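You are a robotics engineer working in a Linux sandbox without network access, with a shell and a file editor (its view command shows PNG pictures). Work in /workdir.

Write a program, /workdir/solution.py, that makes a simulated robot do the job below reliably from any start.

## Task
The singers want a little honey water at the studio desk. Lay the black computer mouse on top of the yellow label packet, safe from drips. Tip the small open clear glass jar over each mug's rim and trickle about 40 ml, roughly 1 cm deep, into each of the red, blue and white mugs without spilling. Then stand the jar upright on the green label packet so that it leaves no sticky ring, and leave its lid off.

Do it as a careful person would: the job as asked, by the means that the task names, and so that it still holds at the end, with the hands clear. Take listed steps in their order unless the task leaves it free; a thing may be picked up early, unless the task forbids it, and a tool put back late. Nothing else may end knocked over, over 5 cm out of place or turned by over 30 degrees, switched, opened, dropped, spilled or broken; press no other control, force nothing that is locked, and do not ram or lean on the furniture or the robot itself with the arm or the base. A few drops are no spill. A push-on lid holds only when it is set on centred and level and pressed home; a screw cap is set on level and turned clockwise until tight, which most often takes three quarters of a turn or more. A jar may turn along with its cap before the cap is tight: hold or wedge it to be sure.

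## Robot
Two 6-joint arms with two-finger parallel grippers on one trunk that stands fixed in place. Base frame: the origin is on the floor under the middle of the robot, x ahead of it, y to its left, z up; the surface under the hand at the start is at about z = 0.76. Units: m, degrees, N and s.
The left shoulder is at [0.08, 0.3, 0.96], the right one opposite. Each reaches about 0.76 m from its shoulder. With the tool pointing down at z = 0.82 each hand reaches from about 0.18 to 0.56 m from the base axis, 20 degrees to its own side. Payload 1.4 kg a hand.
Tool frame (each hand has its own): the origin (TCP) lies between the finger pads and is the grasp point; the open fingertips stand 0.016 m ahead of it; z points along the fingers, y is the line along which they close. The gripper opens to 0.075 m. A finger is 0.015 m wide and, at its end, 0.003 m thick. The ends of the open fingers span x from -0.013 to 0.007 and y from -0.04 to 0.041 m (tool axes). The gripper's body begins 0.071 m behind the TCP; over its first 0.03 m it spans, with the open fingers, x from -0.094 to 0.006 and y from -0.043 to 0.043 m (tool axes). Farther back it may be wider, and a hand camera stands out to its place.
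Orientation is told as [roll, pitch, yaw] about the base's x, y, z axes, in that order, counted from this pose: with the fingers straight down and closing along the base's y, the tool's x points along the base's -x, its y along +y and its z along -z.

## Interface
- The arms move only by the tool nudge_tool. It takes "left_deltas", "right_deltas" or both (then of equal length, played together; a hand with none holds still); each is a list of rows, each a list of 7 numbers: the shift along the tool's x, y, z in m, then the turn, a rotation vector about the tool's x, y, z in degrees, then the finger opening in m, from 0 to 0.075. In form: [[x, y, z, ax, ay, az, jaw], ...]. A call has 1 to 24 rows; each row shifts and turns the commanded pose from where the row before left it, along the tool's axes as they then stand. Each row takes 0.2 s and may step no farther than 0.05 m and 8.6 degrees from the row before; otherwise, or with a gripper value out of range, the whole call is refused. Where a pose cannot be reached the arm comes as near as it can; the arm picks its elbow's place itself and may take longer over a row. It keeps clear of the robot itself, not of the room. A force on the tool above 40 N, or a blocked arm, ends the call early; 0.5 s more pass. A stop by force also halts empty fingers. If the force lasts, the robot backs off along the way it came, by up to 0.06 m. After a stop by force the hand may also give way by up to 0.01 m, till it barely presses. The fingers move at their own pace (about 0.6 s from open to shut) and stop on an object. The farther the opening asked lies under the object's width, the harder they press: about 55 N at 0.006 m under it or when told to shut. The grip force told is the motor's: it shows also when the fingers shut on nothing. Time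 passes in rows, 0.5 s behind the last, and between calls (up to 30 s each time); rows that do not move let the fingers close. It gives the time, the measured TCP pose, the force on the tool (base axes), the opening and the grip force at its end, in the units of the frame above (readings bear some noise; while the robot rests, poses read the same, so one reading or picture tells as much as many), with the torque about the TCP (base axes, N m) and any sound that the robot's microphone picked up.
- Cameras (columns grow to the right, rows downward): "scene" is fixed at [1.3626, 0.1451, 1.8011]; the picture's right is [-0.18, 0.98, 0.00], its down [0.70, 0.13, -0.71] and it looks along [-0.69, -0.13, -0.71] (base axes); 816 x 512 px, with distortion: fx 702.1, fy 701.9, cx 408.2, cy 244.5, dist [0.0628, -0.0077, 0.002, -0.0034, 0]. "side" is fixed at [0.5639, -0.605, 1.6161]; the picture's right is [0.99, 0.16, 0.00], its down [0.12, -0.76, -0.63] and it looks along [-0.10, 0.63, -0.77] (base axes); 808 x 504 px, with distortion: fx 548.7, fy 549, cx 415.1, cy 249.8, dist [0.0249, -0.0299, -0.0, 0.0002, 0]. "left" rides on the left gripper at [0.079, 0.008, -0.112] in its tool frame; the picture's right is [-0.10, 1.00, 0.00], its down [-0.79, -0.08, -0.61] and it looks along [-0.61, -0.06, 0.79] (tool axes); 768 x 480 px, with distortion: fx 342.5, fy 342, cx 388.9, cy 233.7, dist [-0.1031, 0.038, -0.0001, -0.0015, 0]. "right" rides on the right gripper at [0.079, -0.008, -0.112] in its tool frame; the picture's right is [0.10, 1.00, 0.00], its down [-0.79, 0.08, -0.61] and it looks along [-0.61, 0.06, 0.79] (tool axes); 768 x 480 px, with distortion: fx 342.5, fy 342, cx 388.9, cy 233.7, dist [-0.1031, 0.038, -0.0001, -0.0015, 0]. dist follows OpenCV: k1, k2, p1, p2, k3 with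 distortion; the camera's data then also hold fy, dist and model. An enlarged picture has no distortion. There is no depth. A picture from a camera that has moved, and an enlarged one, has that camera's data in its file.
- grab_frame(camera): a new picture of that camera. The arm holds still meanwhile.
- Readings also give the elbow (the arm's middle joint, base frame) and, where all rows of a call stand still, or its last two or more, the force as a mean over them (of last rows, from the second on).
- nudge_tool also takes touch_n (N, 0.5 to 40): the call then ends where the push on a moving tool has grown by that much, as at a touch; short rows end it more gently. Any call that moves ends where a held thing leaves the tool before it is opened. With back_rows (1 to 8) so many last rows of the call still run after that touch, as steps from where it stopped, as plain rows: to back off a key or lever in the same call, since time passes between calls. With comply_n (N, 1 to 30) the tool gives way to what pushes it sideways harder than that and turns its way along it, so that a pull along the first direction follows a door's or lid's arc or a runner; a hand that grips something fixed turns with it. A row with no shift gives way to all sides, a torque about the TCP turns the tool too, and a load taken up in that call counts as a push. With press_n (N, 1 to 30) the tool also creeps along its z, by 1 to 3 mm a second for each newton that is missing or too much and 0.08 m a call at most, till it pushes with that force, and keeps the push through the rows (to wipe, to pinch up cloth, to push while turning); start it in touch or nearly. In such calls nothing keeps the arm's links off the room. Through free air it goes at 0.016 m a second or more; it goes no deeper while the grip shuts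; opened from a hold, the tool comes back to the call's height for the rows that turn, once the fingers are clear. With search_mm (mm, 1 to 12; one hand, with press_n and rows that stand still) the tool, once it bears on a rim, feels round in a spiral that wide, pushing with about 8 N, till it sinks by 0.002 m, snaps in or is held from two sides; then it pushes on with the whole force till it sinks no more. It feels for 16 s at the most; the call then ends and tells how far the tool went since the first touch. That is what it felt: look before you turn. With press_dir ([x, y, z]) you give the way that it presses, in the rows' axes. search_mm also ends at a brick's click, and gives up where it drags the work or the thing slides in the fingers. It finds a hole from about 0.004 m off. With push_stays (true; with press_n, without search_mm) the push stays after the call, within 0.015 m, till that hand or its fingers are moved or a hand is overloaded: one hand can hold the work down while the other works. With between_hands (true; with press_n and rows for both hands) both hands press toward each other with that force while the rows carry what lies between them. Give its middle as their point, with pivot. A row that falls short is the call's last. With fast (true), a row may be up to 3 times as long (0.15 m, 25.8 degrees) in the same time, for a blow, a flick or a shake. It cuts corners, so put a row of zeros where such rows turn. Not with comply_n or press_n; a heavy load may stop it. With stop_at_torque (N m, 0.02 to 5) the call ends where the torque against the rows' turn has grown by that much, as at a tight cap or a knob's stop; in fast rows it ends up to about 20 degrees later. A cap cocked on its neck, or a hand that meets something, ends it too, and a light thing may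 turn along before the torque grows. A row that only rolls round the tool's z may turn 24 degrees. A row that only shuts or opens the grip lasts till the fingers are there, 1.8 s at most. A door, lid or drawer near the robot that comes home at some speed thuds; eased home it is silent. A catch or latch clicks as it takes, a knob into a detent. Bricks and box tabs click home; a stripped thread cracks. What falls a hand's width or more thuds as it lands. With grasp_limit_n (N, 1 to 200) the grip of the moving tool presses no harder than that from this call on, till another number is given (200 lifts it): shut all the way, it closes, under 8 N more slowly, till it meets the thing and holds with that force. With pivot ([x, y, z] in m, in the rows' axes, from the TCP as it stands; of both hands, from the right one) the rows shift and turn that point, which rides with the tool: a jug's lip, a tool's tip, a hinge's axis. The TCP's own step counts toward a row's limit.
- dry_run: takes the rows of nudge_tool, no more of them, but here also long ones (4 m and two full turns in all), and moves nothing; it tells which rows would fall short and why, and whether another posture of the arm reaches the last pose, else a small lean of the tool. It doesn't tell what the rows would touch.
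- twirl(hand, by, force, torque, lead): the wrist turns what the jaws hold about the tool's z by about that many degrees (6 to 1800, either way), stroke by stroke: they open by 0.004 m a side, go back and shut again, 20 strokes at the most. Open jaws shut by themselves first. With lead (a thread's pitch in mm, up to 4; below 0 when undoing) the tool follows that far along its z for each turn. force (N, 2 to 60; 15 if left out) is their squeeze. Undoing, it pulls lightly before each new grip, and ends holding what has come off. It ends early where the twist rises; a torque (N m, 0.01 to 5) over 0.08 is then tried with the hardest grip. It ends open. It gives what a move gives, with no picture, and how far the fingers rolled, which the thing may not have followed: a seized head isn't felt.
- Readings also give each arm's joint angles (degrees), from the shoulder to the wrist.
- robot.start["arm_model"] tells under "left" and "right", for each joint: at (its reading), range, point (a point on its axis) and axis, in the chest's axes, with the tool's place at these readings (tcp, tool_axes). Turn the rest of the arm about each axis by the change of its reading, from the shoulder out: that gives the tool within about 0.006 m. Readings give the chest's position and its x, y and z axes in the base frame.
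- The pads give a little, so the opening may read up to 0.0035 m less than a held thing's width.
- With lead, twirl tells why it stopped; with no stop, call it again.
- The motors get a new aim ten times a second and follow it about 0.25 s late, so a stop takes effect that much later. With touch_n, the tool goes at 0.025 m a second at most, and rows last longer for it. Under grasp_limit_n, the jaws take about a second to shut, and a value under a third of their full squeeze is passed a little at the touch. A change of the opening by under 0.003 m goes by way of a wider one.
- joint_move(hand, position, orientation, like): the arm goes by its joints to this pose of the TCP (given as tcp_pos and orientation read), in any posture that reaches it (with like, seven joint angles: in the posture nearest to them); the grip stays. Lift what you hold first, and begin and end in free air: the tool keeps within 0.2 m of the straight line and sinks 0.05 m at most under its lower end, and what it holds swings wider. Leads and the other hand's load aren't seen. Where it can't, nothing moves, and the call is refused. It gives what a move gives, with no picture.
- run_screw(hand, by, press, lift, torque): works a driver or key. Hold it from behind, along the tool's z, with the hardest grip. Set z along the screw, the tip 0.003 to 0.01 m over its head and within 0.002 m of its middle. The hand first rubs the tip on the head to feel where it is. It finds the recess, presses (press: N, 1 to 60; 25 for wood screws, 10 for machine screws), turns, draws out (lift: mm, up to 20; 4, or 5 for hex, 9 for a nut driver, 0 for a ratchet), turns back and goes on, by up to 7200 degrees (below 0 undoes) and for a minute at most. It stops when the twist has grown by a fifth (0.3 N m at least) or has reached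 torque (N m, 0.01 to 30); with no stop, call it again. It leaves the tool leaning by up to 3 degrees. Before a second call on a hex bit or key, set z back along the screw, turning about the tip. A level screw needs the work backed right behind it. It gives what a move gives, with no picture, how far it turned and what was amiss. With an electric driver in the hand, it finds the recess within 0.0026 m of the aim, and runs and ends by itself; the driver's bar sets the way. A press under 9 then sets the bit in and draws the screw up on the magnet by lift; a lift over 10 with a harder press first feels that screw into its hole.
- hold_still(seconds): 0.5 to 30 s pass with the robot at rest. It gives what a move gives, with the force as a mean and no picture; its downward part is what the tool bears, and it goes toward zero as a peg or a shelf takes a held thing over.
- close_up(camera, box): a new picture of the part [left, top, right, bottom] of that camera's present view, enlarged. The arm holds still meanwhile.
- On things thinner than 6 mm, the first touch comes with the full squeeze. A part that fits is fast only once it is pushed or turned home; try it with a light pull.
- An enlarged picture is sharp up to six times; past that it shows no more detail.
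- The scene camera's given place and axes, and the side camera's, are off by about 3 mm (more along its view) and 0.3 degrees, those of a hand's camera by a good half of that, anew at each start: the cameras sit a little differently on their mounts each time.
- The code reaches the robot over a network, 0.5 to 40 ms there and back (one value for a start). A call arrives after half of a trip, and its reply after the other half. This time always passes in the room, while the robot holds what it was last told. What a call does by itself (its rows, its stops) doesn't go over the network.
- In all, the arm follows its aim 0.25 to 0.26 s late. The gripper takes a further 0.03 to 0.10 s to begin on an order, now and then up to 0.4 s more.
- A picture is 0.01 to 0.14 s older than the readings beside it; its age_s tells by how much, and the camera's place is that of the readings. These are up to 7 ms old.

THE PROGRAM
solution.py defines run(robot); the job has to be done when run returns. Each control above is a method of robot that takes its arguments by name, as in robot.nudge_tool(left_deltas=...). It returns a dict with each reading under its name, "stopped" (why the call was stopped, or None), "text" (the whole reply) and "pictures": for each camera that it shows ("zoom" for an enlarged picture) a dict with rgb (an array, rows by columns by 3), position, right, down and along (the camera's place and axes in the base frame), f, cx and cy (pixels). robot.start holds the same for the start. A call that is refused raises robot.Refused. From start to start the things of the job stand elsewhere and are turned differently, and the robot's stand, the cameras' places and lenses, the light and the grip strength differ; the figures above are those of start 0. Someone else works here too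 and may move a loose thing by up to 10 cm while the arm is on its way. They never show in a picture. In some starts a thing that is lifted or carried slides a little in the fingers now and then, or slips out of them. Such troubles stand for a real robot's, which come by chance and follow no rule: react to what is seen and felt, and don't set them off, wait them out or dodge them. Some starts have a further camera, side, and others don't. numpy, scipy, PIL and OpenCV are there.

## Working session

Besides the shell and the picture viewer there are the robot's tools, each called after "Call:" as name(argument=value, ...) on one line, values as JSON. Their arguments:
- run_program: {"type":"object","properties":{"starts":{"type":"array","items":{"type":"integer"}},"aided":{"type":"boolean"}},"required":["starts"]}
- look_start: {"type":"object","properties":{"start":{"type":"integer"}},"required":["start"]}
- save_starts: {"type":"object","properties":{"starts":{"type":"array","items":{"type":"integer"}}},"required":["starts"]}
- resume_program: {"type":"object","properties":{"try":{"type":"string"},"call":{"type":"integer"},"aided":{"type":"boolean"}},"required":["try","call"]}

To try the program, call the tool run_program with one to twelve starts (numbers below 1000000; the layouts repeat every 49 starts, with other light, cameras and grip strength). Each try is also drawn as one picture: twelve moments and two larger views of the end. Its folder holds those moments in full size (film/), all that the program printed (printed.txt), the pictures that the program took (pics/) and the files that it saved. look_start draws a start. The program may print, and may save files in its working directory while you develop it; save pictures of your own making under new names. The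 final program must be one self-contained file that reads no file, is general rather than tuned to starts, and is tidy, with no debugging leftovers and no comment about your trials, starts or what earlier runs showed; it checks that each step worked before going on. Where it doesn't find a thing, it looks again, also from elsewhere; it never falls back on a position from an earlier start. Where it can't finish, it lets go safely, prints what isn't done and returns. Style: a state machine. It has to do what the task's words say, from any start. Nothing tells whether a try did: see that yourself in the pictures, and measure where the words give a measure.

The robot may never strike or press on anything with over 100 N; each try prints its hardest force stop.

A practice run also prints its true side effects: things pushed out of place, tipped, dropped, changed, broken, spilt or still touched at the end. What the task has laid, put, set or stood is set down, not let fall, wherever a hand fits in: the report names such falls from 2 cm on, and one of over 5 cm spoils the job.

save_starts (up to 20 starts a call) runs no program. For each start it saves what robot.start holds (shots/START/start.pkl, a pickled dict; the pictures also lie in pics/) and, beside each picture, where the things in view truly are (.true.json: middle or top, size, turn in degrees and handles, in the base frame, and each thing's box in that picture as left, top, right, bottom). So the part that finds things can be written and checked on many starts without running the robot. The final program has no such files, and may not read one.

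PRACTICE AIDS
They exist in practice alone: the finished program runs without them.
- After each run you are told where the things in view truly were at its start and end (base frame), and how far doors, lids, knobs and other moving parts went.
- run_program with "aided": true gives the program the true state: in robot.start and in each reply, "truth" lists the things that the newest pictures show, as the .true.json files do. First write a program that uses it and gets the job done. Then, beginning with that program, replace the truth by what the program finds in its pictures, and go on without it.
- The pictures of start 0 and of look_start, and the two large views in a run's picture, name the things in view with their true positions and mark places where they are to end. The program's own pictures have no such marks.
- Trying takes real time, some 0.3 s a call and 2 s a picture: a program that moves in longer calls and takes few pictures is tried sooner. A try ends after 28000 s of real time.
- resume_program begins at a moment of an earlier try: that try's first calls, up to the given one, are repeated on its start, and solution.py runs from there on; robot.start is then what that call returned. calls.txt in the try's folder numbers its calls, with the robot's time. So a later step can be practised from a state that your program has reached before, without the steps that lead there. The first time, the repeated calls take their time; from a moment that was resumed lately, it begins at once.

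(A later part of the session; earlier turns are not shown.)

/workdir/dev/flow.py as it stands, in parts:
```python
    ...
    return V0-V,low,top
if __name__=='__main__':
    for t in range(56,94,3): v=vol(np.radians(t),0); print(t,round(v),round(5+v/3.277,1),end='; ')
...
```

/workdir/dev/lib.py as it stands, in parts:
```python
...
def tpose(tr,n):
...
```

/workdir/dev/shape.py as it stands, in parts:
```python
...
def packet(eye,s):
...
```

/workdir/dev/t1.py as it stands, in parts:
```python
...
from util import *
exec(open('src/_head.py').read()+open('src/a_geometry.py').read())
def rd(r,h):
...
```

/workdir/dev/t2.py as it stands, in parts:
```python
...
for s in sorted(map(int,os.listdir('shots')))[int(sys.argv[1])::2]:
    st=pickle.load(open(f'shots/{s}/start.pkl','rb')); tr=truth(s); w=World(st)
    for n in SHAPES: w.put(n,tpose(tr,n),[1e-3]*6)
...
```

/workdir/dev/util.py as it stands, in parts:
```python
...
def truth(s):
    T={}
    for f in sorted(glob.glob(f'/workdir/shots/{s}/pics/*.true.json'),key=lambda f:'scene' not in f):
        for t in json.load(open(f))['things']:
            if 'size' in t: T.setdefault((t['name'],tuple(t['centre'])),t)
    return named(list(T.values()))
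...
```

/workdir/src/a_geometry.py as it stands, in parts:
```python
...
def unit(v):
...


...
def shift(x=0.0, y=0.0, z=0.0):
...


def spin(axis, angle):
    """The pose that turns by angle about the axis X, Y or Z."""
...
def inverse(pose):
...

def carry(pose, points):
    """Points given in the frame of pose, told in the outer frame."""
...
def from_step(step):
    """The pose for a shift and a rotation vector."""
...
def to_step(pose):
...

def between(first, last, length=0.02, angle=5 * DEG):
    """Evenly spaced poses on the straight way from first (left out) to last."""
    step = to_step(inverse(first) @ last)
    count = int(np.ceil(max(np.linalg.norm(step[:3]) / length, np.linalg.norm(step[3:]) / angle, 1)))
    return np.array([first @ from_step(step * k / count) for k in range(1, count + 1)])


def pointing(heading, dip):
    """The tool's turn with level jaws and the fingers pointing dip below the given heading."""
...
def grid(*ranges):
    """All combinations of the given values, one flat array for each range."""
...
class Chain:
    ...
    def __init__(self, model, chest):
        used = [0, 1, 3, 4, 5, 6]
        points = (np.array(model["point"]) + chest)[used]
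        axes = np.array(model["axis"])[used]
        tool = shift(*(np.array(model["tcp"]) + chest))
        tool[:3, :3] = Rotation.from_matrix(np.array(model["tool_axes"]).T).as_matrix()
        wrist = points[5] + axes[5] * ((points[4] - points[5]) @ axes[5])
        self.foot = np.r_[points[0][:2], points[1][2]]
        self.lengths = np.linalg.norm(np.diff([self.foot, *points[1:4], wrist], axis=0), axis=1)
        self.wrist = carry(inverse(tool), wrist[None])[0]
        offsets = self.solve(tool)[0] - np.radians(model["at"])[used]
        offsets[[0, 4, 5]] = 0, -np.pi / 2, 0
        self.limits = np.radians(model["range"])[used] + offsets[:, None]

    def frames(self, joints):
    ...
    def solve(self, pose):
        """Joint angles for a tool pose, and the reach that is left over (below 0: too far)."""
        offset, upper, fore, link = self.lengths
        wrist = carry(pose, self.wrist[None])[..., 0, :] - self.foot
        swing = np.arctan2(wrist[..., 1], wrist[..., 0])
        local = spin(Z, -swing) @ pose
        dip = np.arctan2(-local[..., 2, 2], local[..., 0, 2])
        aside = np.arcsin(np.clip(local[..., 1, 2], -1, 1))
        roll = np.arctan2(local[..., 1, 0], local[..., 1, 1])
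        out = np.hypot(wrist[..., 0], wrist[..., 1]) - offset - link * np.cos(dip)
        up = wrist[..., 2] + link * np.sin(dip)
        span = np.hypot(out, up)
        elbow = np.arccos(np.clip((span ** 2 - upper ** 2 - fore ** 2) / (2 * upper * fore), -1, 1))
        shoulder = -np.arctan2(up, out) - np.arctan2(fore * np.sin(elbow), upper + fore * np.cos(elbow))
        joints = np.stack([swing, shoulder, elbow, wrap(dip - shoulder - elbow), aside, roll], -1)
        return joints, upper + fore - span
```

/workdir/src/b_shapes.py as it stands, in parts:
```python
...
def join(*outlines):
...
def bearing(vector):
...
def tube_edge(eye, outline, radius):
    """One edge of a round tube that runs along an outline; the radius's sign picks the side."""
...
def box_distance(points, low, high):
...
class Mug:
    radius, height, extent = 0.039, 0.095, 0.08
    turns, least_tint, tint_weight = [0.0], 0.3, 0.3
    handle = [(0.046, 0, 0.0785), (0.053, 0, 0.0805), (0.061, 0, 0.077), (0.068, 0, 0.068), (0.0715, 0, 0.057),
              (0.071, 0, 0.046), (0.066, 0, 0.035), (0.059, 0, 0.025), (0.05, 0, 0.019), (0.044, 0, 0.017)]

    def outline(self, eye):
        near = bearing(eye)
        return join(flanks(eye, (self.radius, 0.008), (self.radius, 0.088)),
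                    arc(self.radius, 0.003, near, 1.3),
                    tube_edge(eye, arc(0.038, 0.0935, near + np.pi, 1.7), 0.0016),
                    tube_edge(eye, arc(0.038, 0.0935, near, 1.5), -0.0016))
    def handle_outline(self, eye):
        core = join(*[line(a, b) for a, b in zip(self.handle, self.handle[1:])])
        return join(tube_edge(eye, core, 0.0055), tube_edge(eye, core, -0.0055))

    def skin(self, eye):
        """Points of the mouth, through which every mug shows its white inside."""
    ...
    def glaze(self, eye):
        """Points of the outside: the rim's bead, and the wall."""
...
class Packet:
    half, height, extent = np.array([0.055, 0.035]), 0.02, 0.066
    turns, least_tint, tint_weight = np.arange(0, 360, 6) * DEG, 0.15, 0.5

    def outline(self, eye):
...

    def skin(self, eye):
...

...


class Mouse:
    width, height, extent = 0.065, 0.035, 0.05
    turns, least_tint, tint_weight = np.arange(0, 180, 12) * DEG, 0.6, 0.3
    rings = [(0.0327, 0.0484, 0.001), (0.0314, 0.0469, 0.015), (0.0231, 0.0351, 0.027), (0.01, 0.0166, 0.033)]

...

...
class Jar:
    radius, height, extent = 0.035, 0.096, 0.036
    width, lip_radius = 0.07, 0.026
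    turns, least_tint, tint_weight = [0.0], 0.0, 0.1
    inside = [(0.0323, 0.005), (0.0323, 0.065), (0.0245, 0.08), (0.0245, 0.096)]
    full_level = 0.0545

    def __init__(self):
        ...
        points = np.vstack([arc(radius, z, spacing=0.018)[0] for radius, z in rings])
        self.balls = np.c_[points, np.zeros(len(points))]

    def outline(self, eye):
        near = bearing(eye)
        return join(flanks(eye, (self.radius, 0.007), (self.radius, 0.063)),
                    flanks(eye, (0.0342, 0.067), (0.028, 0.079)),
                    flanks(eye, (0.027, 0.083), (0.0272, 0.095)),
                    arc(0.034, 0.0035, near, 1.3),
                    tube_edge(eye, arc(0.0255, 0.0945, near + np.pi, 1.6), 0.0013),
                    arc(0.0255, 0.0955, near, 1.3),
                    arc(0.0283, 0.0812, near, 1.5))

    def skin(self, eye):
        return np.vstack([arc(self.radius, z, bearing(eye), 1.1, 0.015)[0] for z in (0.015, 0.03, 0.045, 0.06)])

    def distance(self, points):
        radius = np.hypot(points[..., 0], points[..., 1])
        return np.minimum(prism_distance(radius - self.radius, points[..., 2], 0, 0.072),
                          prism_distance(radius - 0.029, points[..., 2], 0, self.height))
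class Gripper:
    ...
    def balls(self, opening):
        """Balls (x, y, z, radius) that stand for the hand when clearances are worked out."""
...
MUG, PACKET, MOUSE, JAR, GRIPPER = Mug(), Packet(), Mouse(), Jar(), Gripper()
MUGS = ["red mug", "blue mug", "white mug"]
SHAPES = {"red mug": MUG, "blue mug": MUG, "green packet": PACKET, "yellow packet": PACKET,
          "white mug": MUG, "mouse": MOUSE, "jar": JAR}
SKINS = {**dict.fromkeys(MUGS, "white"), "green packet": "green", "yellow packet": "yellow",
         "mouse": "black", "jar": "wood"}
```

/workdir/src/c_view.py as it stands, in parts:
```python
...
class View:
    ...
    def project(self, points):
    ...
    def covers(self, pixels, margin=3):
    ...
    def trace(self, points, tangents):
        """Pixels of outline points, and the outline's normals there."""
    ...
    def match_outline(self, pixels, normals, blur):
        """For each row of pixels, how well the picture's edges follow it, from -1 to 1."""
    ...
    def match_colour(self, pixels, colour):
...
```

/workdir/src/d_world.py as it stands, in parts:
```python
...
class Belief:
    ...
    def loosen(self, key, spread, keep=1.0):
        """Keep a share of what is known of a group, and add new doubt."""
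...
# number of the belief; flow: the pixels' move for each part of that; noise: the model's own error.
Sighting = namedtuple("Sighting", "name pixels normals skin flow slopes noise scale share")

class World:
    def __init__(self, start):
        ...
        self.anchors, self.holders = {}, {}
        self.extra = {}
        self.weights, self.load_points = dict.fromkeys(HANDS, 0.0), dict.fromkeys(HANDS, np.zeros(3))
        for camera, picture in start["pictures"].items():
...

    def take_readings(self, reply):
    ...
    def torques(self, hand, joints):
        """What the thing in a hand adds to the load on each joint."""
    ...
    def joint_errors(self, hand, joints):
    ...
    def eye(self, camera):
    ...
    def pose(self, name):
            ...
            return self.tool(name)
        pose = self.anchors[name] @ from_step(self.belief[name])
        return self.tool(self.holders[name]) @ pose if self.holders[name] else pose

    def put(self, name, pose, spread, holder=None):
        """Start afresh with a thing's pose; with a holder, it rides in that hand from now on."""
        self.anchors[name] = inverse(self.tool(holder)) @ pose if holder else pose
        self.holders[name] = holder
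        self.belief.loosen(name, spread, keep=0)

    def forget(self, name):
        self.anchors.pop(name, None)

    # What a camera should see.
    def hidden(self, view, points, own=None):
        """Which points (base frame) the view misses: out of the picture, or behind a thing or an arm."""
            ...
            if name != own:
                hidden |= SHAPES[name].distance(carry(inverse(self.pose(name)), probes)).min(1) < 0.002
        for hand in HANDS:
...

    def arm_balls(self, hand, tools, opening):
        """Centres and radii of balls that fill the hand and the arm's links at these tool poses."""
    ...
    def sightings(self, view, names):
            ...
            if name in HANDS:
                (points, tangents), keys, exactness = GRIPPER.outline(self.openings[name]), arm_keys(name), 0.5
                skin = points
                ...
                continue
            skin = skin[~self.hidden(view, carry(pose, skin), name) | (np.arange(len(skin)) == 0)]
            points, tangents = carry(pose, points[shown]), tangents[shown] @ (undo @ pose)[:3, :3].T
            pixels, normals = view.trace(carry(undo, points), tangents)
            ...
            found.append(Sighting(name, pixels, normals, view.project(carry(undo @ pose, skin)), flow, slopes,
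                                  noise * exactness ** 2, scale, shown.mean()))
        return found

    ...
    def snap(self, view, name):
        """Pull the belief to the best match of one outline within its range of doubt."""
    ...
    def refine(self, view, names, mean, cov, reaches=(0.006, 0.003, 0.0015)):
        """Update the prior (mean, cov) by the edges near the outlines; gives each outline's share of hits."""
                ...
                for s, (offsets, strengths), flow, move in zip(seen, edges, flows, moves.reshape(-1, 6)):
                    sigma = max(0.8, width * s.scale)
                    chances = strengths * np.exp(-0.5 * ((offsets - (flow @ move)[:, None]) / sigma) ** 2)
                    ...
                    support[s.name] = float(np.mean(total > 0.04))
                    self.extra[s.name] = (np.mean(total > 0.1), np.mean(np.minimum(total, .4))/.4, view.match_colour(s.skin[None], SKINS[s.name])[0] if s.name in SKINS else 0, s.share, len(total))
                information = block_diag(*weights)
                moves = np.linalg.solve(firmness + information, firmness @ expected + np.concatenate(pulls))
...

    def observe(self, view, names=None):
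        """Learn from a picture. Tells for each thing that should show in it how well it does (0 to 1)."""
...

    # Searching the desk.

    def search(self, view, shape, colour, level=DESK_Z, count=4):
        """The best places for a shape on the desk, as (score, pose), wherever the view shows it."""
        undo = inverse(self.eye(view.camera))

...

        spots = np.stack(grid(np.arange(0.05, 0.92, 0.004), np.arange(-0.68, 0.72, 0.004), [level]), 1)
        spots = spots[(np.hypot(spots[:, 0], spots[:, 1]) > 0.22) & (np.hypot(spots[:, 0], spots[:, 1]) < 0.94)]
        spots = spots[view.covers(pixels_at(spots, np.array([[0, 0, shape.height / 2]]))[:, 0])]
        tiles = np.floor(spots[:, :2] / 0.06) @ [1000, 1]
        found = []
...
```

```bash
cd /workdir && python3 - <<'E'
def sub(p,*pairs):
    s=open(p).read()
    for a,b in pairs:
        assert s.count(a)==1,(p,a,s.count(a)); s=s.replace(a,b)
    open(p,'w').write(s)

open('src/_head.py','w').write('''"""Lays the mouse on the yellow packet, pours honey water into three mugs, stands the jar on the green packet.

A Kalman filter fits outline models of the things to the pictures of all cameras, and so learns both
where the things are and how far the arms truly are from their readings. A planner picks grips and
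pouring poses with room to spare, and a state machine (Job) carries the steps out and checks them.
"""
from collections import namedtuple
from enum import Enum, auto

import cv2
import numpy as np
from scipy.linalg import block_diag
from scipy.spatial.transform import Rotation

X, Y, Z = 0, 1, 2
DEG = np.pi / 180
HANDS = ("left", "right")
DESK_Z = 0.76

# The job.
SERVING_ORDER = ("red", "blue", "white")
PORTION = 40.0  # ml
LEAST_PORTION = 30.0
GOALS = {"mouse": "yellow packet", "jar": "green packet"}
MOST_SETBACKS = 9

# Standard deviations of what the readings and the cameras' data get wrong.
FIXED_MOUNT_ERROR = np.array([0.003, 0.003, 0.006, 0.3 * DEG, 0.3 * DEG, 0.3 * DEG])
HAND_MOUNT_ERROR = np.array([0.0015, 0.0015, 0.002, 0.17 * DEG, 0.17 * DEG, 0.17 * DEG])
ARM_ERRORS = {"offset": np.full(6, 2.2 * DEG), "play": np.full(6, 0.7 * DEG),
              "flex": np.array([0.2, 0.2, 0.2, 0.6, 0.6, 0.6]) * DEG}  # flex: for each N m of load
PLAY_TRAVEL = 30 * DEG  # the joints' play is new after so much travel

# The arms.
OPEN = 0.075
FRICTION = np.array([0.17, 0.5, 0.45, 0.35, 0.25, 0.23]) * DEG  # by so much a moving joint trails at least
STIFFNESS = np.array([80.0, 80.0, 80.0, 10.0, 10.0, 10.0])  # of the joints, N m a radian
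LEAST_ELBOW = 8 * DEG
LINK_BALLS = [np.array([(x, 0, 0, 0.05) for x in (0.07, 0.135, 0.2, 0.264)]),
              np.array([(0.06, 0, 0.045, 0.045), (0.11, 0, 0.035, 0.04), (0.16, 0, 0.022, 0.04),
                        (0.21, 0, 0.01, 0.04), (0.252, 0, 0, 0.048)]),
              np.array([(0.035, 0, 0.05, 0.04), (0.074, 0, 0.06, 0.044)])]
IN_GRIP = np.array([1, 0, 1, 0, 1, 0])  # the shifts and turns, in tool axes, that the jaws leave a thing

# The ways of the hands.
CRUISE_Z = DESK_Z + 0.127  # hands and loads travel above this height
BACK = 0.045  # an open hand comes and goes along its fingers for this far
PARKED = 50 * DEG  # outward swing of an arm that is out of the way
LOOKOUTS = np.array([50, -10, 85, 20, -25]) * DEG  # outward swings from which the desk is searched

# A thin stream creeps down the outside of the glass, so a portion is started and cut off briskly:
# the jar is tipped beyond the angle at which it would hold what is to stay in it, for a set time.
OVERSHOOT = 5.9 * DEG
POISE = 5 * DEG  # before that, the jar waits so far short of running over
TIPPING = (0.25, 0.55, 0.8, 0.97, 1, 1)  # share of the way from there, row by row
RIGHTING = np.array([0, 7, 15, 23, 30, 35, 38]) * DEG
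RIM_GAP = 0.012  # between the rims and the lowest point of jar and hand


''')
sub('src/a_geometry.py',('''def between(first, last, length=0.02, angle=5 * DEG):
    """Evenly spaced poses on the straight way from first (left out) to last."""
    step = to_step(inverse(first) @ last)
    count = int(np.ceil(max(np.linalg.norm(step[:3]) / length, np.linalg.norm(step[3:]) / angle, 1)))
    return''','''def apart(first, last, length, angle):
    """How many steps of this length and angle lie between two poses."""
    step = to_step(inverse(first) @ last)
    return max(np.linalg.norm(step[:3]) / length, np.linalg.norm(step[3:]) / angle)


def between(first, last, steps):
    """Evenly spaced poses on the straight way from first (left out) to last."""
    step, count = to_step(inverse(first) @ last), max(1, int(np.ceil(steps)))
    return'''),
('''        self.limits = np.radians(model["range"])[used] + offsets[:, None]
''','''        self.limits = np.radians(model["range"])[used] + offsets[:, None] + [DEG, -DEG]
        self.limits[2, 0] = LEAST_ELBOW
'''),
('''        return joints, upper + fore - span
''','''        return joints, upper + fore - span

    def sweep(self, first, last, steps):
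        """Poses from first (left out) to last on which the wrist goes round the arm's foot."""
        swings = self.solve(np.array([first, last]))[0][:, 0]
        ends = spin(Z, -swings) @ shift(*-self.foot) @ np.array([first, last]) @ shift(*self.wrist)
        way = between(*ends, max(steps, abs(swings[1] - swings[0]) / (4 * DEG), apart(*ends, 0.02, 7 * DEG)))
        return shift(*self.foot) @ spin(Z, np.linspace(*swings, len(way) + 1)[1:]) @ way @ shift(*-self.wrist)
'''))
sub('src/b_shapes.py',
('''    turns, least_tint, tint_weight = [0.0], 0.3, 0.3
''','''    turns, least_tint, tint_weight, least_support = [0.0], 0.3, 0.3, 0.62
    handle_turns = spin(Z, np.arange(0, 360, 8) * DEG)
'''),
('''        return join(tube_edge(eye, core, 0.0055), tube_edge(eye, core, -0.0055))
''','''        points, tangents = join(tube_edge(eye, core, 0.0055), tube_edge(eye, core, -0.0055))
        probes = points[:, None] + unit(eye - points)[:, None] * np.arange(0, 0.15, 0.005)[:, None]
        shown = ((np.hypot(probes[..., 0], probes[..., 1]) > self.radius) | (probes[..., 2] > self.height)).all(1)
        return points[shown], tangents[shown]
'''),
('turns, least_tint, tint_weight = np.arange(0, 360, 6) * DEG, 0.15, 0.5','turns, least_tint, tint_weight, least_support = np.arange(0, 360, 6) * DEG, 0.15, 0.5, 0.78'),
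('turns, least_tint, tint_weight = np.arange(0, 180, 12) * DEG, 0.6, 0.3','turns, least_tint, tint_weight, least_support = np.arange(0, 180, 12) * DEG, 0.6, 0.3, 0.62'),
('    width, height, extent = 0.065, 0.035, 0.05\n','    width, height, extent = 0.065, 0.035, 0.05\n    weight, balance = 0.9, 0.014\n'),
('''    width, lip_radius = 0.07, 0.026
    turns, least_tint, tint_weight = [0.0], 0.0, 0.1
''','''    width, lip_radius = 0.07, 0.026
    weight, balance = 1.67, 0.037
    turns, least_tint, tint_weight, least_support = [0.0], 0.0, 0.1, 0.62
'''),
('''        self.balls = np.c_[points, np.zeros(len(points))]

''','''        self.balls = np.c_[points, np.zeros(len(points))]
        self.full = 1e6 * np.pi * self.inside[0][0] ** 2 * (self.full_level - self.inside[0][1])
        self.tilts = np.arange(30, 100) * DEG
        self.capacities = np.array([self.capacity(tilt) for tilt in self.tilts])

    def capacity(self, tilt):
        """The millilitres that stay in the tilted jar."""
        radii, heights = np.transpose(self.inside)
        z = np.linspace(heights[0], heights[-1], 200)
        radius = np.interp(z, heights, radii)
        wet = np.clip(((heights[-1] - z) / np.tan(tilt) - radii[-1]) / radius, -1, 1)
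        return 1e6 * np.ptp(z) * np.mean(radius ** 2 * (np.arccos(-wet) + wet * np.sqrt(1 - wet ** 2)))

    def brim_tilt(self, content):
        """The tilt at which so many millilitres reach the lip."""
        return np.interp(-content, -self.capacities, self.tilts)

'''),
('''MUGS = ["red mug", "blue mug", "white mug"]
SHAPES = {"red mug": MUG, "blue mug": MUG, "green packet": PACKET, "yellow packet": PACKET,
          "white mug": MUG, "mouse": MOUSE, "jar": JAR}
''','''MUGS = ["first mug", "second mug", "third mug"]
SHAPES = {**dict.fromkeys(MUGS, MUG), "green packet": PACKET, "yellow packet": PACKET, "mouse": MOUSE, "jar": JAR}
'''))
sub('src/d_world.py',
('''        self.extra = {}
''','''        self.handles, self.redness = {}, {}
'''),
('''                    self.extra[s.name] = (np.mean(total > 0.1), np.mean(np.minimum(total, .4))/.4, view.match_colour(s.skin[None], SKINS[s.name])[0] if s.name in SKINS else 0, s.share, len(total))
''',''),
('''            skin = skin[~self.hidden(view, carry(pose, skin), name) | (np.arange(len(skin)) == 0)]
''',''),
('''        pose = self.anchors[name] @ from_step(self.belief[name])
        return self.tool(self.holders[name]) @ pose if self.holders[name] else pose

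    def put(self, name, pose, spread, holder=None):
        """Start afresh with a thing's pose; with a holder, it rides in that hand from now on."""
        self.anchors[name] = inverse(self.tool(holder)) @ pose if holder else pose
        self.holders[name] = holder
        self.belief.loosen(name, spread, keep=0)

    def forget(self, name):
        self.anchors.pop(name, None)
''','''        if self.holders[name]:
            return self.tool(self.holders[name]) @ from_step(self.belief[name]) @ self.anchors[name]
        return self.anchors[name] @ from_step(self.belief[name])

    def distance(self, name, points):
        """How far points (base frame) are from a thing."""
        pose = self.pose(name)
        if name in MUGS:
            pose = pose @ MUG.handle_turns[np.argmax(self.handles[name])]
        return SHAPES[name].distance(carry(inverse(pose), points))

    def standing(self):
        return [name for name in self.anchors if not self.holders[name]]

    def held(self, hand):
        return next((name for name in self.anchors if self.holders[name] == hand), None)

    def grip(self, name):
        """The pose of the tool in the frame of the thing that it holds."""
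        return inverse(self.pose(name)) @ self.tool(self.holders[name])

    def mug(self, colour):
        return sorted(MUGS, key=self.redness.get)[("blue", "white", "red").index(colour)]

    def rests_on(self, name, packet):
        if not {name, packet} <= set(self.standing()):
            return False
        place = (inverse(self.pose(packet)) @ self.pose(name))[:3, 3]
        return bool(np.all(np.abs(place - [0, 0, PACKET.height]) < [0.024, 0.012, 0.006]))

    def put(self, name, pose, spread):
        """Start afresh with a thing that stands upright, about so far from this pose."""
        turn_spread = 8 * DEG if len(SHAPES[name].turns) > 1 else 0
        self.anchors[name], self.holders[name] = shift(*pose[:3, 3]) @ spin(Z, bearing(pose[:3, 0])), None
        self.belief.loosen(name, [spread, spread, 0.0003, 0.001, 0.001, turn_spread], keep=0)
        self.handles[name] = np.zeros(len(MUG.handle_turns))

    def attach(self, name, hand, in_tool):
        """Start afresh with a thing that rides in a hand."""
        self.anchors[name], self.holders[name] = in_tool, hand
        self.belief.loosen(name, IN_GRIP * np.repeat([0.002, 1.2 * DEG], 3), keep=0)
        self.load_points[hand] = (in_tool @ shift(z=SHAPES[name].balance))[:3, 3]

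    def forget(self, name):
        self.anchors.pop(name, None)
'''),
("hidden |= SHAPES[name].distance(carry(inverse(self.pose(name)), probes)).min(1) < 0.002","hidden |= self.distance(name, probes).min(1) < 0.002"),
('''"name pixels normals skin flow slopes noise scale share")''','''"name pixels normals skin flow slopes noise scale share roughness")'''),
("noise * exactness ** 2, scale, shown.mean()))","noise * exactness ** 2, scale, shown.mean(), max(exactness, 1.0)))"),
("sigma = max(0.8, width * s.scale)","sigma = max(0.8, width * s.scale, 0.0004 * s.roughness * s.scale)"),
)
s=open('src/d_world.py').read().replace('exactness','roughness')
a=s.index("    def observe(self"); b=s.index("    # Searching the desk.")
s=s[:a]+'''    def observe(self, view, names):
        """Learn from a picture. Tells for each thing that should show in it how well it does (0 to 1)."""
        def accepted(support):
            return [name for name in support if support[name] > SHAPES[name].least_support]

        belief = self.belief
        seen = sorted(self.sightings(view, names), key=lambda s: (s.name in GOALS) * 0.4 - s.share)
        if not seen:
            return {}
        names = [s.name for s in seen]
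        mean, priors, trials = belief.mean.copy(), [belief.cov.copy()], []
        if view.camera in HANDS and len(names) > 1:
            belief.loosen(("play", view.camera), 3 * ARM_ERRORS["play"])
            priors.append(belief.cov)
        for first, widened in zip(*grid(range(min(len(names), 4)), range(len(priors)))):
            belief.mean, belief.cov = mean.copy(), priors[widened]
            for name in names[first:] + names[:first]:
                self.snap(view, name)
            support = self.refine(view, names, mean, priors[widened])
            trials.append((sum(support.values()) - 0.4 * widened, support, belief.mean, priors[widened]))
            if len(accepted(support)) >= min(len(names), 3):
                break
        _, support, belief.mean, cov = max(trials, key=lambda trial: trial[0])
        support.update(self.refine(view, accepted(support), mean, cov, (0.003, 0.0015)))
        for name in set(accepted(support)) & set(MUGS):
            self.weigh_handle(view, name)
        return support

    def weigh_handle(self, view, name):
        """Add what a picture says for and against each direction of a mug's handle."""
        pose, undo = self.pose(name), inverse(self.eye(view.camera))
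        blur = int(np.clip(round(0.002 * view.focal[0] / np.linalg.norm((undo @ pose)[:3, 3])), 2, 8))
        for k, turned in enumerate(pose @ MUG.handle_turns):
            local = undo @ turned
            points, tangents = MUG.handle_outline(inverse(local)[:3, 3])
            shown = ~self.hidden(view, carry(turned, points), name) if len(points) else []
            if np.any(shown):
                pixels, normals = view.trace(carry(local, points[shown]), tangents[shown] @ local[:3, :3].T)
                self.handles[name][k] += len(pixels) * (view.match_outline(pixels[None], normals, blur)[0] - 0.06)

    def weigh_colour(self, view, name):
        local = inverse(self.eye(view.camera)) @ self.pose(name)
        pixels = view.project(carry(local, MUG.glaze(inverse(local)[:3, 3])))[None]
        self.redness[name] = (view.match_colour(pixels, "red") - view.match_colour(pixels, "blue"))[0]

    def follow_slide(self, view, name):
        """Fit a held thing anew if it shows better after a slide or turn between the pads."""
        belief, hand = self.belief, self.holders[name]
        before = self.anchors[name], belief.mean.copy(), belief.cov.copy()
        now, trials = inverse(self.grip(name)), []
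        for drop, turn in zip(*grid([0, 0.004, 0.008, 0.012], np.array([0, -7, 7, -14, 14]) * DEG)):
            belief.mean, belief.cov = before[1].copy(), before[2] * 0
            self.attach(name, hand, spin(Y, turn) @ now @ shift(z=-drop))
            belief.loosen(name, IN_GRIP * np.repeat([0.003, 4 * DEG], 3))
            support = self.refine(view, [name], belief.mean.copy(), belief.cov)
            trials.append((support.get(name, 0), inverse(self.grip(name))))
        self.anchors[name], belief.mean, belief.cov = before
        support, in_tool = max(trials, key=lambda trial: trial[0] - 0.02 * apart(now, trial[1], 0.004, 4 * DEG))
        if support > SHAPES[name].least_support and apart(inverse(now), inverse(in_tool), 0.0025, 3 * DEG) > 1:
            self.attach(name, hand, in_tool)
        return support

'''+s[b:]
s=s.replace("def search(self, view, shape, colour, level=DESK_Z, count=4):\n        \"\"\"The best places for a shape on the desk, as (score, pose), wherever the view shows it.\"\"\"\n        undo = inverse(self.eye(view.camera))",
"def search(self, view, name, count):\n        \"\"\"The free places at which the view best shows such a thing, as (score, pose).\"\"\"\n        shape, colour, undo = SHAPES[name], SKINS[name], inverse(self.eye(view.camera))").replace("[level]), 1)","[DESK_Z]), 1)")
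s=s.replace('''        spots = spots[view.covers(''','''        for other in self.standing():
            gaps = self.distance(other, spots + [0, 0, 0.01])
            if SHAPES[other] is PACKET and name in GOALS:
                spots[gaps < 0, 2] += PACKET.height
            elif not (shape is PACKET and other in GOALS):
                spots = spots[np.linalg.norm(spots[:, :2] - self.pose(other)[:2, 3], axis=1) > 0.062]
        spots = spots[view.covers(''').replace("np.floor(spots[:, :2] / 0.06) @ [1000, 1]","np.floor(spots[:, :2] / 0.06) @ [1000, 1] + spots[:, 2]")
open('src/d_world.py','w').write(s)
E
cat > src/e_arm.py <<'E'

# ----------------------------------------------------------------------------------------------
# Moving an arm
# ----------------------------------------------------------------------------------------------

class Setback(Exception):
    """A step didn't work."""


class Arm:
    """Takes the true tool along given poses, making up for joint errors, sag and friction."""

    def __init__(self, robot, world, hand):
        self.robot, self.world, self.hand = robot, world, hand
        self.chain = world.chains[hand]
        self.command = world.joints[hand].copy()
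        self.trim = np.zeros(6)
        self.jaw = OPEN

    def sag(self, joints):
        return self.world.torques(self.hand, joints) / STIFFNESS

    def lead(self):
        """How far the command is ahead of each joint, apart from the sag and from pressing on things."""
        joints = self.world.joints[self.hand]
        return self.trim + np.clip(self.command + self.sag(joints) - joints - self.trim, -3 * FRICTION, 3 * FRICTION)

    def follow(self, poses, weight=None):
        """Play one row for each pose, while the weight borne changes to the given one."""
        world, hand = self.world, self.hand
        begin = reached = world.joints[hand]
        lead, sense = self.lead(), np.zeros(6)
        aims = [self.chain.tool(self.command)]
        weights = np.linspace(world.weights[hand], world.weights[hand] if weight is None else weight, len(poses) + 1)
        for joints, borne in zip(self.chain.solve(np.array(poses))[0], weights[1:]):
            world.weights[hand] = borne
            goal = joints - world.joint_errors(hand, joints)
            moving = np.abs(goal - reached) > 0.08 * DEG
            sense, reached = np.where(moving, np.sign(goal - reached), sense), np.where(moving, goal, reached)
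            lead = lead + sense * np.maximum(FRICTION - sense * (lead - self.trim), 0)
            aim = np.clip(goal + lead - self.sag(goal), *self.chain.limits.T)
            pose = self.chain.tool(aim)
            aims.extend(between(aims[-1], pose, apart(aims[-1], pose, 0.049, 8.5 * DEG)))
        rows = [[*(to_step(inverse(a) @ b) / np.repeat([1, DEG], 3)).tolist(), self.jaw]
                for a, b in zip(aims, aims[1:] + aims[-1:])]
        for first in range(0, len(rows), 24):
            reply = self.robot.nudge_tool(**{hand + "_deltas": rows[first:first + 24]})
            world.take_readings(reply)
            if reply["stopped"]:
                self.command = world.joints[hand] - self.sag(world.joints[hand])
                raise Setback(reply["stopped"])
        self.command = aim
        moved = np.abs(world.joints[hand] - begin) > 0.15 * DEG
        self.trim += 0.4 * moved * (self.lead() - 1.2 * sense * FRICTION - self.trim)

    def slide(self, goal, pace=0.012):
        """Go straight, by so many metres a row."""
        tool = self.world.tool(self.hand)
        self.follow(between(tool, goal, apart(tool, goal, pace, 5 * DEG)))

    def travel(self, goal):
        tool = self.world.tool(self.hand)
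        self.follow(self.chain.sweep(tool, goal, apart(tool, goal, 0.025, 6 * DEG)))

    def stay(self, weight=None):
        """Hold the pose while the fingers move, or a load is taken up or given over."""
        self.follow([self.world.tool(self.hand)] * 3, weight)

E
cat > src/f_plan.py <<'E'

# ----------------------------------------------------------------------------------------------
# Planning. Candidates are weighed by a cost that grows as joints near their limits and as the arm
# nears other things; it is infinite for what can't be done. A grip is a tool pose in a thing's frame.
# ----------------------------------------------------------------------------------------------

# side: 1 tips the jar to the hand's left, -1 to its right; forward: turned so far toward the fingertips;
# heading: of the stream; short: the lip stays so far on the arm's side of the mug's middle.
Pour = namedtuple("Pour", "side forward heading short")

# Height, dip and cost of the grips round the jar. Higher ones reach farther, and hold less surely.
JAR_GRIPS = [(0.044, 29 * DEG, 0.0), (0.039, 35 * DEG, 0.1), (0.037, 42 * DEG, 1.0),
             (0.051, 25 * DEG, 1.0), (0.057, 22 * DEG, 2.5)]
REGRIP_COST = 6.0


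def shortfall(room, ample, least):
    """The cost of having less room than ample: 4 at the least that will do."""
    return np.where(room > least, (2 * np.maximum(ample - room, 0) / (ample - least)) ** 2, np.inf)


def lowest(poses, balls):
    return (carry(poses, balls[:, :3])[..., 2] - balls[:, 3]).min(-1)


def stretch(first, last, count):
    """For each pair of poses that are turned alike, so many on the line between them."""
    shares = np.linspace(0, 1, count)[:, None, None]
    return first[:, None] * (1 - shares) + last[:, None] * shares


class Planner:
    def __init__(self, world):
        self.world = world
        self.hand_balls = GRIPPER.balls(OPEN)

    def swung(self, hand, outward):
        return shift(*self.world.chains[hand].foot) @ spin(Z, outward if hand == "left" else -outward)

    def lookout(self, hand, outward):
        """A high pose of the hand; a thing in it stays upright."""
        if self.world.held(hand):
            turn = self.world.grip(self.world.held(hand))
            turn[:3, 3] = 0
            return self.swung(hand, outward) @ shift(0.42, 0, 0.03) @ spin(Z, -bearing(turn[:3, 2])) @ turn
        return self.swung(hand, outward) @ shift(0.33, 0, 0.04) @ pointing(0, 65 * DEG)

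    def raised(self, hand, tools, name=None, grips=None):
        """Tool poses lifted, with their load, to the height of travel; a stretched arm is drawn in."""
        chain, low = self.world.chains[hand], lowest(tools, self.hand_balls)
        if name:
            low = np.minimum(low, lowest(tools @ inverse(grips), SHAPES[name].balls))
        lifted = shift(z=np.maximum(CRUISE_Z - low, 0)) @ tools
        joints, spare = chain.solve(lifted)
        inward = np.clip(0.014 - spare, 0, 0.05)
        return shift(-inward * np.cos(joints[..., 0]), -inward * np.sin(joints[..., 0])) @ lifted

    def strain(self, hand, ways):
        """The cost of each way (a row of tool poses) for the joints."""
        chain = self.world.chains[hand]
        joints, spare = chain.solve(ways)
        readings = joints - self.world.belief["offset", hand]
        room = np.minimum(readings - chain.limits[:, 0], chain.limits[:, 1] - readings).min(-1)
        return shortfall((room * (spare > 0.002)).min(-1), 14 * DEG, 3 * DEG)

    def crowding(self, hand, ways, name):
        """The cost of each way for the arm's nearness to the desk, the other arm and all things but one."""
        world = self.world
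        centres, radii = world.arm_balls(hand, ways, OPEN)
        beside_other = carry(inverse(self.swung(HANDS[hand == "left"], PARKED)), centres)
        gaps = [world.distance(other, centres) for other in world.standing() if other != name]
        gaps.append(box_distance(beside_other, (-0.1, -0.08, -0.1), (0.38, 0.08, 0.5)))
        cost = sum(shortfall((gap - radii).min((1, 2)), 0.016, 0.001) for gap in gaps)
        return cost + shortfall((centres[..., 2] - radii)[..., radii > 0].min((1, 2)) - DESK_Z, 0.006, -0.004)

    def site_costs(self, hand, name, places, grips):
        """The cost of taking a thing up at each place, or of leaving it there, with each grip."""
        world = self.world
        places, grips = np.broadcast_arrays(places, grips)
        tools = places @ grips
        backs = tools @ shift(z=-BACK)
        loaded = stretch(tools, self.raised(hand, tools, name, grips), 6)
        ways = np.concatenate([loaded, stretch(backs, tools, 4)[:, 1:3], stretch(backs, self.raised(hand, backs), 5)], 1)
        costs = self.strain(hand, ways)
        open_ = np.isfinite(costs)
        if open_.any():
            costs[open_] += self.crowding(hand, ways[open_], name)
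            load = carry((loaded @ inverse(grips)[:, None])[open_], SHAPES[name].balls[:, :3])
            for other in world.standing():
                if other != name and SHAPES[other] is not PACKET:
                    costs[open_] += shortfall(world.distance(other, load).min((1, 2)), 0.008, -0.008)
        return costs

    def setting(self, hand, name, grip):
        """The cost and the pose, in its packet's frame, of the best way to leave a thing there."""
        along, turn = grid([0, -0.012, 0.012], np.arange(0, 360, 5) * DEG)
        spots = shift(along, 0, PACKET.height) @ spin(Z, turn)
        costs = (self.site_costs(hand, name, self.world.pose(GOALS[name]) @ spots, grip)
                 + 80 * np.abs(along) + 2 * (name == "mouse") * np.cos(turn) ** 2)
        return costs.min(), spots[np.argmin(costs)]

    def mouse_grip(self):
        """The cost, hand and grip that take the mouse to its packet: across its waist, just off the desk."""
        end, skew, roll, dip = (DEG * angle for angle in grid([-90, 90], range(-12, 13, 6), range(-12, 13, 4),
                                                              range(40, 101, 5)))
        grips = spin(Z, end + skew) @ spin(X, roll) @ pointing(0, dip) @ shift(z=-0.008)
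        grips = shift(z=0.003 - lowest(grips, self.hand_balls[self.hand_balls[:, 3] == 0])) @ grips
        awkwardness = (skew / (8 * DEG)) ** 2 + (roll / (6 * DEG)) ** 2 + ((dip - 75 * DEG) / (30 * DEG)) ** 2
        plans = [(np.inf, None, None)]
        for hand in HANDS:
            costs = self.site_costs(hand, "mouse", self.world.pose("mouse"), grips) + awkwardness
            for k in np.argsort(costs)[:25]:
                if costs[k] < min(plan[0] for plan in plans):
                    plans.append((costs[k] + self.setting(hand, "mouse", grips[k])[0], hand, grips[k]))
        return min(plans, key=lambda plan: plan[0])

    def pour_poses(self, hand, mug, grip, pour, tilts):
        """Tool poses that keep the lip over the mug, with all of jar and hand above the rims."""
        side, forward, heading, short = (np.asarray(value)[..., None] for value in pour)
        centre = self.world.pose(mug)[:3, 3]
        outward = bearing(centre - self.world.chains[hand].foot)
        upright = np.clip(1 - np.asarray(tilts) / (45 * DEG), 0, 1)
        jars = (shift(*centre) @ spin(Z, outward) @ shift(-short * (1 + upright)) @ spin(Z, side * heading)
                @ shift(-0.004) @ spin(Y, tilts) @ shift(-JAR.lip_radius, 0, -JAR.height)
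                @ spin(Z, side * (forward - np.pi / 2) - bearing(grip[:3, 2])))
        low = np.minimum(lowest(jars, JAR.balls), lowest(jars @ grip, self.hand_balls))
        floor = (1 - upright) * (centre[2] + MUG.height + RIM_GAP) + upright * CRUISE_Z
        return shift(z=floor - low) @ jars @ grip

    def pouring(self, hand, mug, grip, content):
        """The cost of the best way to pour a portion of the content into a mug, and that way."""
        pours = Pour(*grid([1, -1], np.array([9, 15, 24]) * DEG, np.arange(20, 171, 6) * DEG, [0, 0.008, 0.016]))
        tilts = np.linspace(0, JAR.brim_tilt(content - PORTION) + OVERSHOOT, 7)
        costs = (self.strain(hand, self.pour_poses(hand, mug, grip, pours, tilts)) + (pours.short / 0.011) ** 2
                 + np.abs(pours.forward - 15 * DEG) / (10 * DEG) + ((pours.heading - 95 * DEG) / (70 * DEG)) ** 2)
        return costs.min(), Pour(*(value[np.argmin(costs)] for value in pours))

    def jar_grip(self, mugs, content):
        """The cost, hand and grip with which to take the jar, and how many of the mugs to serve with them.

        Where no grip reaches all, the jar rests on its packet in between and is gripped anew."""
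        options = []
        for hand in HANDS:
            for height, dip, cost in JAR_GRIPS:
                grips = shift(z=height) @ pointing(np.arange(0, 360, 4) * DEG, dip) @ shift(z=-0.004)
                taking = self.site_costs(hand, "jar", self.world.pose("jar"), grips)
                taking += 0.3 * self.world.chains[hand].solve(self.world.pose("jar") @ grips)[0][:, 4] ** 2
                grip = grips[np.argmin(taking)]
                pours = [self.pouring(hand, mug, grip, content - k * PORTION)[0] for k, mug in enumerate(mugs)]
                options.append((hand, grip, taking.min(), pours, cost + self.setting(hand, "jar", grip)[0]))
        rest = {len(mugs): 0.0}
        for done in reversed(range(len(mugs))):
            rest[done] = min(REGRIP_COST + 2 * setting + sum(pours[done:until]) + rest[until]
                             for *_, pours, setting in options for until in rest)
        if self.world.rests_on("jar", GOALS["jar"]) and mugs:
            del rest[0]
        return min(((taking + sum(pours[:until]) + setting + rest[until], hand, grip, until)
                    for hand, grip, taking, pours, setting in options for until in rest), key=lambda plan: plan[0])

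E
cat > dev/t7.py <<'E'
from lib import *
def true_world(s):
    st=pickle.load(open(f'shots/{s}/start.pkl','rb')); tr=truth(s); w=World(st)
    for n,k in zip(SHAPES,['red','blue','white','green','yellow','mouse','jar']):
        w.put(n,tpose(tr,k),.001); w.handles[n][0]=1; w.redness[n]={'red':1,'blue':-1}.get(k,0)
    return w,st,tr
def piano(s):
    for f in glob.glob(f'shots/{s}/pics/*.true.json'):
        for t in json.load(open(f))['things']:
            if t['name']=='keyboard e five key':
                a=np.array(t['axis']); return shift(*t['centre'][:2],.76)@spin(Z,bearing(a)+np.pi/2)
if __name__=='__main__':
  for s in eval(sys.argv[1]):
    w,st,tr=true_world(s); P=Planner(w); t=time.time(); c,h,g=P.mouse_grip(); o=f'{s} M {c:.1f}'
    if h:
        c2,spot=P.setting(h,'mouse',g); T=w.pose('mouse')@g; K=piano(s); C,r=w.arm_balls(h,np.array([T,T@shift(z=-BACK)]),OPEN)
        gap=(box_distance(carry(inverse(K),C),(-.075,-.16,0),(.2,.8,.05))-r).min()*1000 if K is not None else np.nan
        o+=f' {h[0]} dip {np.arcsin(-g[2,2])/DEG:.0f} roll {np.arcsin(g[2,1])/DEG:.0f} skew {np.arcsin(g[1,1])/DEG:.0f} set {c2:.1f} @{bearing(spot[:3,0])/DEG:.0f} piano {gap:.0f}'
        w.put('mouse',w.pose('yellow packet')@spot,.001)
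    c,h,g,n=P.jar_grip(MUGS,160); c2,spot=P.setting(h,'jar',g)
    o+=f' | J {c:.1f} {h[0]} n{n} z{g[2,3]*1000-2:.0f} take {P.site_costs(h,"jar",w.pose("jar"),g[None])[0]:.1f} set {c2:.1f} '
    for k in range(n): c,p=P.pouring(h,MUGS[k],g,160-40*k); o+=f'({c:.1f} {p.side:+d} {p.forward/DEG:.0f} {p.heading/DEG:.0f} {p.short*1000:.0f})'
    print(o,'%.0fs'%(time.time()-t),flush=True)
E
(python3 dev/t7.py "range(0,18)" > out/a.txt 2>&1 & python3 dev/t7.py "range(18,36)" > out/b.txt 2>&1; wait); cat out/a.txt out/b.txt
```

```text
0 M 2.0 l dip 75 roll 0 skew 0 set 2.0 @-90 piano 184 | J 0.0 r n3 z44 take 0.0 set 0.0 (0.0 +1 15 98 0)(0.0 +1 15 98 0)(0.0 +1 15 98 0) 6s
1 M 3.4 l dip 40 roll 0 skew 0 set 2.0 @-90 piano 36 | J 1.2 r n3 z44 take 0.0 set 0.0 (1.1 +1 9 86 8)(0.0 +1 15 98 0)(0.0 +1 15 98 0) 5s
2 M 2.0 l dip 75 roll 0 skew 0 set 2.0 @90 piano 134 | J 3.8 r n3 z51 take 0.0 set 0.0 (2.7 +1 9 92 16)(0.0 +1 15 98 0)(0.0 +1 15 98 0) 5s
3 M 2.1 l dip 70 roll 0 skew 0 set 2.1 @90 piano 159 | J 0.0 r n3 z44 take 0.0 set 0.0 (0.0 +1 15 98 0)(0.0 +1 15 98 0)(0.0 +1 15 98 0) 6s
4 M 2.0 l dip 75 roll 0 skew 0 set 2.0 @-90 piano nan | J 0.5 r n3 z44 take 0.0 set 0.0 (0.5 +1 15 86 8)(0.0 +1 15 98 0)(0.0 +1 15 98 0) 6s
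5 M 2.0 l dip 70 roll 0 skew 0 set 2.0 @90 piano nan | J 0.7 l n3 z44 take 0.0 set 0.0 (0.5 +1 15 92 8)(0.0 +1 15 86 0)(0.0 +1 15 98 0) 6s
6 M 2.0 l dip 75 roll 0 skew 0 set 2.0 @90 piano 83 | J 0.6 l n3 z44 take 0.0 set 0.0 (0.5 +1 15 92 8)(0.0 +1 15 92 0)(0.0 +1 15 98 0) 5s
7 M 2.0 l dip 75 roll 0 skew 0 set 2.0 @-90 piano 167 | J 2.2 r n3 z51 take 0.1 set 0.0 (1.1 -1 9 92 8)(0.0 +1 15 98 0)(0.0 +1 15 98 0) 4s
8 M 3.7 l dip 65 roll 4 skew 6 set 2.2 @90 piano 5 | J 0.3 r n3 z44 take 0.0 set 0.0 (0.2 -1 15 80 0)(0.0 +1 15 98 0)(0.0 +1 15 98 0) 5s
9 M 2.0 l dip 75 roll 0 skew 0 set 2.0 @90 piano 99 | J 0.1 r n3 z44 take 0.0 set 0.0 (0.0 +1 15 98 0)(0.0 +1 15 98 0)(0.0 +1 15 92 0) 4s
10 M 2.0 l dip 75 roll 0 skew 0 set 2.0 @90 piano 70 | J 3.7 r n3 z51 take 0.0 set 0.0 (2.6 -1 15 86 16)(0.0 +1 15 98 0)(0.0 +1 15 86 0) 3s
11 M 2.0 l dip 75 roll 0 skew 0 set 2.0 @-90 piano 89 | J 0.2 r n3 z44 take 0.0 set 0.0 (0.0 +1 15 98 0)(0.0 +1 15 98 0)(0.0 +1 15 98 0) 5s
12 M 2.0 l dip 75 roll 0 skew 0 set 2.0 @-90 piano 21 | J 0.1 l n3 z44 take 0.0 set 0.0 (0.0 +1 15 98 0)(0.0 +1 15 98 0)(0.0 +1 15 98 0) 4s
13 M 2.0 l dip 75 roll 0 skew 0 set 2.0 @90 piano 143 | J 0.3 l n3 z44 take 0.0 set 0.0 (0.0 +1 15 98 0)(0.0 +1 15 98 0)(0.0 +1 15 98 0) 4s
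14 M 2.3 l dip 75 roll 0 skew 0 set 2.0 @-90 piano 117 | J 3.9 r n3 z51 take 0.0 set 0.0 (2.9 -1 9 92 16)(0.0 +1 15 98 0)(0.0 +1 15 98 0) 3s
15 M 3.8 l dip 65 roll 4 skew 6 set 2.2 @-90 piano nan | J inf l n3 z44 take 0.0 set inf (inf +1 9 20 0)(inf +1 9 20 0)(inf +1 9 20 0) 3s
16 M 2.0 l dip 75 roll 0 skew 0 set 2.0 @-90 piano nan | J 0.0 r n3 z44 take 0.0 set 0.0 (0.0 +1 15 92 0)(0.0 +1 15 98 0)(0.0 +1 15 98 0) 4s
17 M 2.0 l dip 75 roll 0 skew 0 set 2.0 @-90 piano nan | J 12.7 l n1 z56 take 0.3 set 0.0 (3.9 +1 9 92 16) 4s
18 M 2.0 l dip 70 roll 0 skew 0 set 2.0 @-90 piano 50 | J 1.7 r n3 z51 take 0.1 set 0.0 (0.6 -1 15 86 8)(0.0 +1 15 98 0)(0.0 +1 15 98 0) 6s
19 M 3.0 l dip 45 roll 0 skew 0 set 2.0 @-90 piano nan | J 6.0 l n1 z44 take 0.0 set 0.0 (0.0 +1 15 92 0) 3s
20 M 2.4 l dip 65 roll 0 skew 0 set 2.3 @-95 piano nan | J 0.0 r n3 z44 take 0.0 set 0.0 (0.0 +1 15 98 0)(0.0 +1 15 98 0)(0.0 +1 15 98 0) 4s
21 M 2.2 l dip 60 roll 0 skew 0 set 2.0 @-90 piano nan | J 2.1 r n3 z51 take 0.0 set 0.0 (0.5 +1 15 92 8)(0.5 -1 15 86 8)(0.0 +1 15 98 0) 4s
22 M 2.0 l dip 75 roll 0 skew 0 set 2.0 @90 piano nan | J 4.3 l n3 z51 take 0.0 set 0.0 (0.0 +1 15 98 0)(3.2 -1 9 92 16)(0.0 +1 15 86 0) 6s
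23 M 2.0 l dip 75 roll 0 skew 0 set 2.0 @90 piano nan | J 0.0 r n3 z44 take 0.0 set 0.0 (0.0 +1 15 86 0)(0.0 +1 15 98 0)(0.0 +1 15 98 0) 6s
24 M 2.0 l dip 75 roll 0 skew 0 set 2.0 @-90 piano nan | J 0.0 r n3 z44 take 0.0 set 0.0 (0.0 +1 15 98 0)(0.0 +1 15 98 0)(0.0 +1 15 98 0) 8s
25 M 2.0 l dip 70 roll 0 skew 0 set 2.0 @-90 piano 99 | J 0.0 r n3 z44 take 0.0 set 0.0 (0.0 +1 15 98 0)(0.0 +1 15 98 0)(0.0 +1 15 98 0) 5s
26 M 2.0 l dip 70 roll 0 skew 0 set 2.0 @-90 piano 70 | J 0.9 l n3 z44 take 0.0 set 0.0 (0.0 +1 15 98 0)(0.9 +1 15 86 8)(0.0 +1 15 98 0) 4s
27 M 2.0 l dip 75 roll 0 skew 0 set 2.0 @90 piano 49 | J 0.0 r n3 z44 take 0.0 set 0.0 (0.0 +1 15 98 0)(0.0 +1 15 98 0)(0.0 +1 15 98 0) 5s
28 M 3.3 l dip 60 roll 4 skew 0 set 2.2 @90 piano nan | J 4.0 r n3 z51 take 0.3 set 0.0 (2.7 +1 9 92 16)(0.0 +1 15 92 0)(0.0 +1 15 98 0) 4s
29 M 2.0 l dip 75 roll 0 skew 0 set 2.0 @90 piano nan | J 0.0 r n3 z44 take 0.0 set 0.0 (0.0 +1 15 98 0)(0.0 +1 15 98 0)(0.0 +1 15 98 0) 4s
30 M 2.4 l dip 60 roll 0 skew 0 set 2.0 @-90 piano 23 | J 0.0 r n3 z44 take 0.0 set 0.0 (0.0 +1 15 98 0)(0.0 +1 15 98 0)(0.0 +1 15 98 0) 3s
31 M 2.0 l dip 70 roll 0 skew 0 set 2.0 @90 piano nan | J 0.1 r n3 z44 take 0.0 set 0.0 (0.0 +1 15 98 0)(0.0 +1 15 92 0)(0.0 +1 15 98 0) 3s
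32 M 2.0 l dip 70 roll 0 skew 0 set 2.0 @90 piano nan | J 0.0 r n3 z44 take 0.0 set 0.0 (0.0 +1 15 98 0)(0.0 +1 15 98 0)(0.0 +1 15 98 0) 3s
33 M 2.0 l dip 70 roll 0 skew 0 set 2.0 @90 piano 87 | J 0.0 r n3 z44 take 0.0 set 0.0 (0.0 +1 15 98 0)(0.0 +1 15 92 0)(0.0 +1 15 98 0) 4s
34 M 2.1 l dip 65 roll 0 skew 0 set 2.0 @90 piano nan | J 0.5 r n3 z44 take 0.0 set 0.0 (0.5 +1 15 86 8)(0.0 +1 15 98 0)(0.0 +1 15 98 0) 4s
35 M 3.6 l dip 60 roll -4 skew 6 set 2.3 @-85 piano nan | J 3.8 r n3 z51 take 0.0 set 0.0 (2.7 +1 9 92 16)(0.0 +1 15 98 0)(0.0 +1 15 98 0) 4s
```

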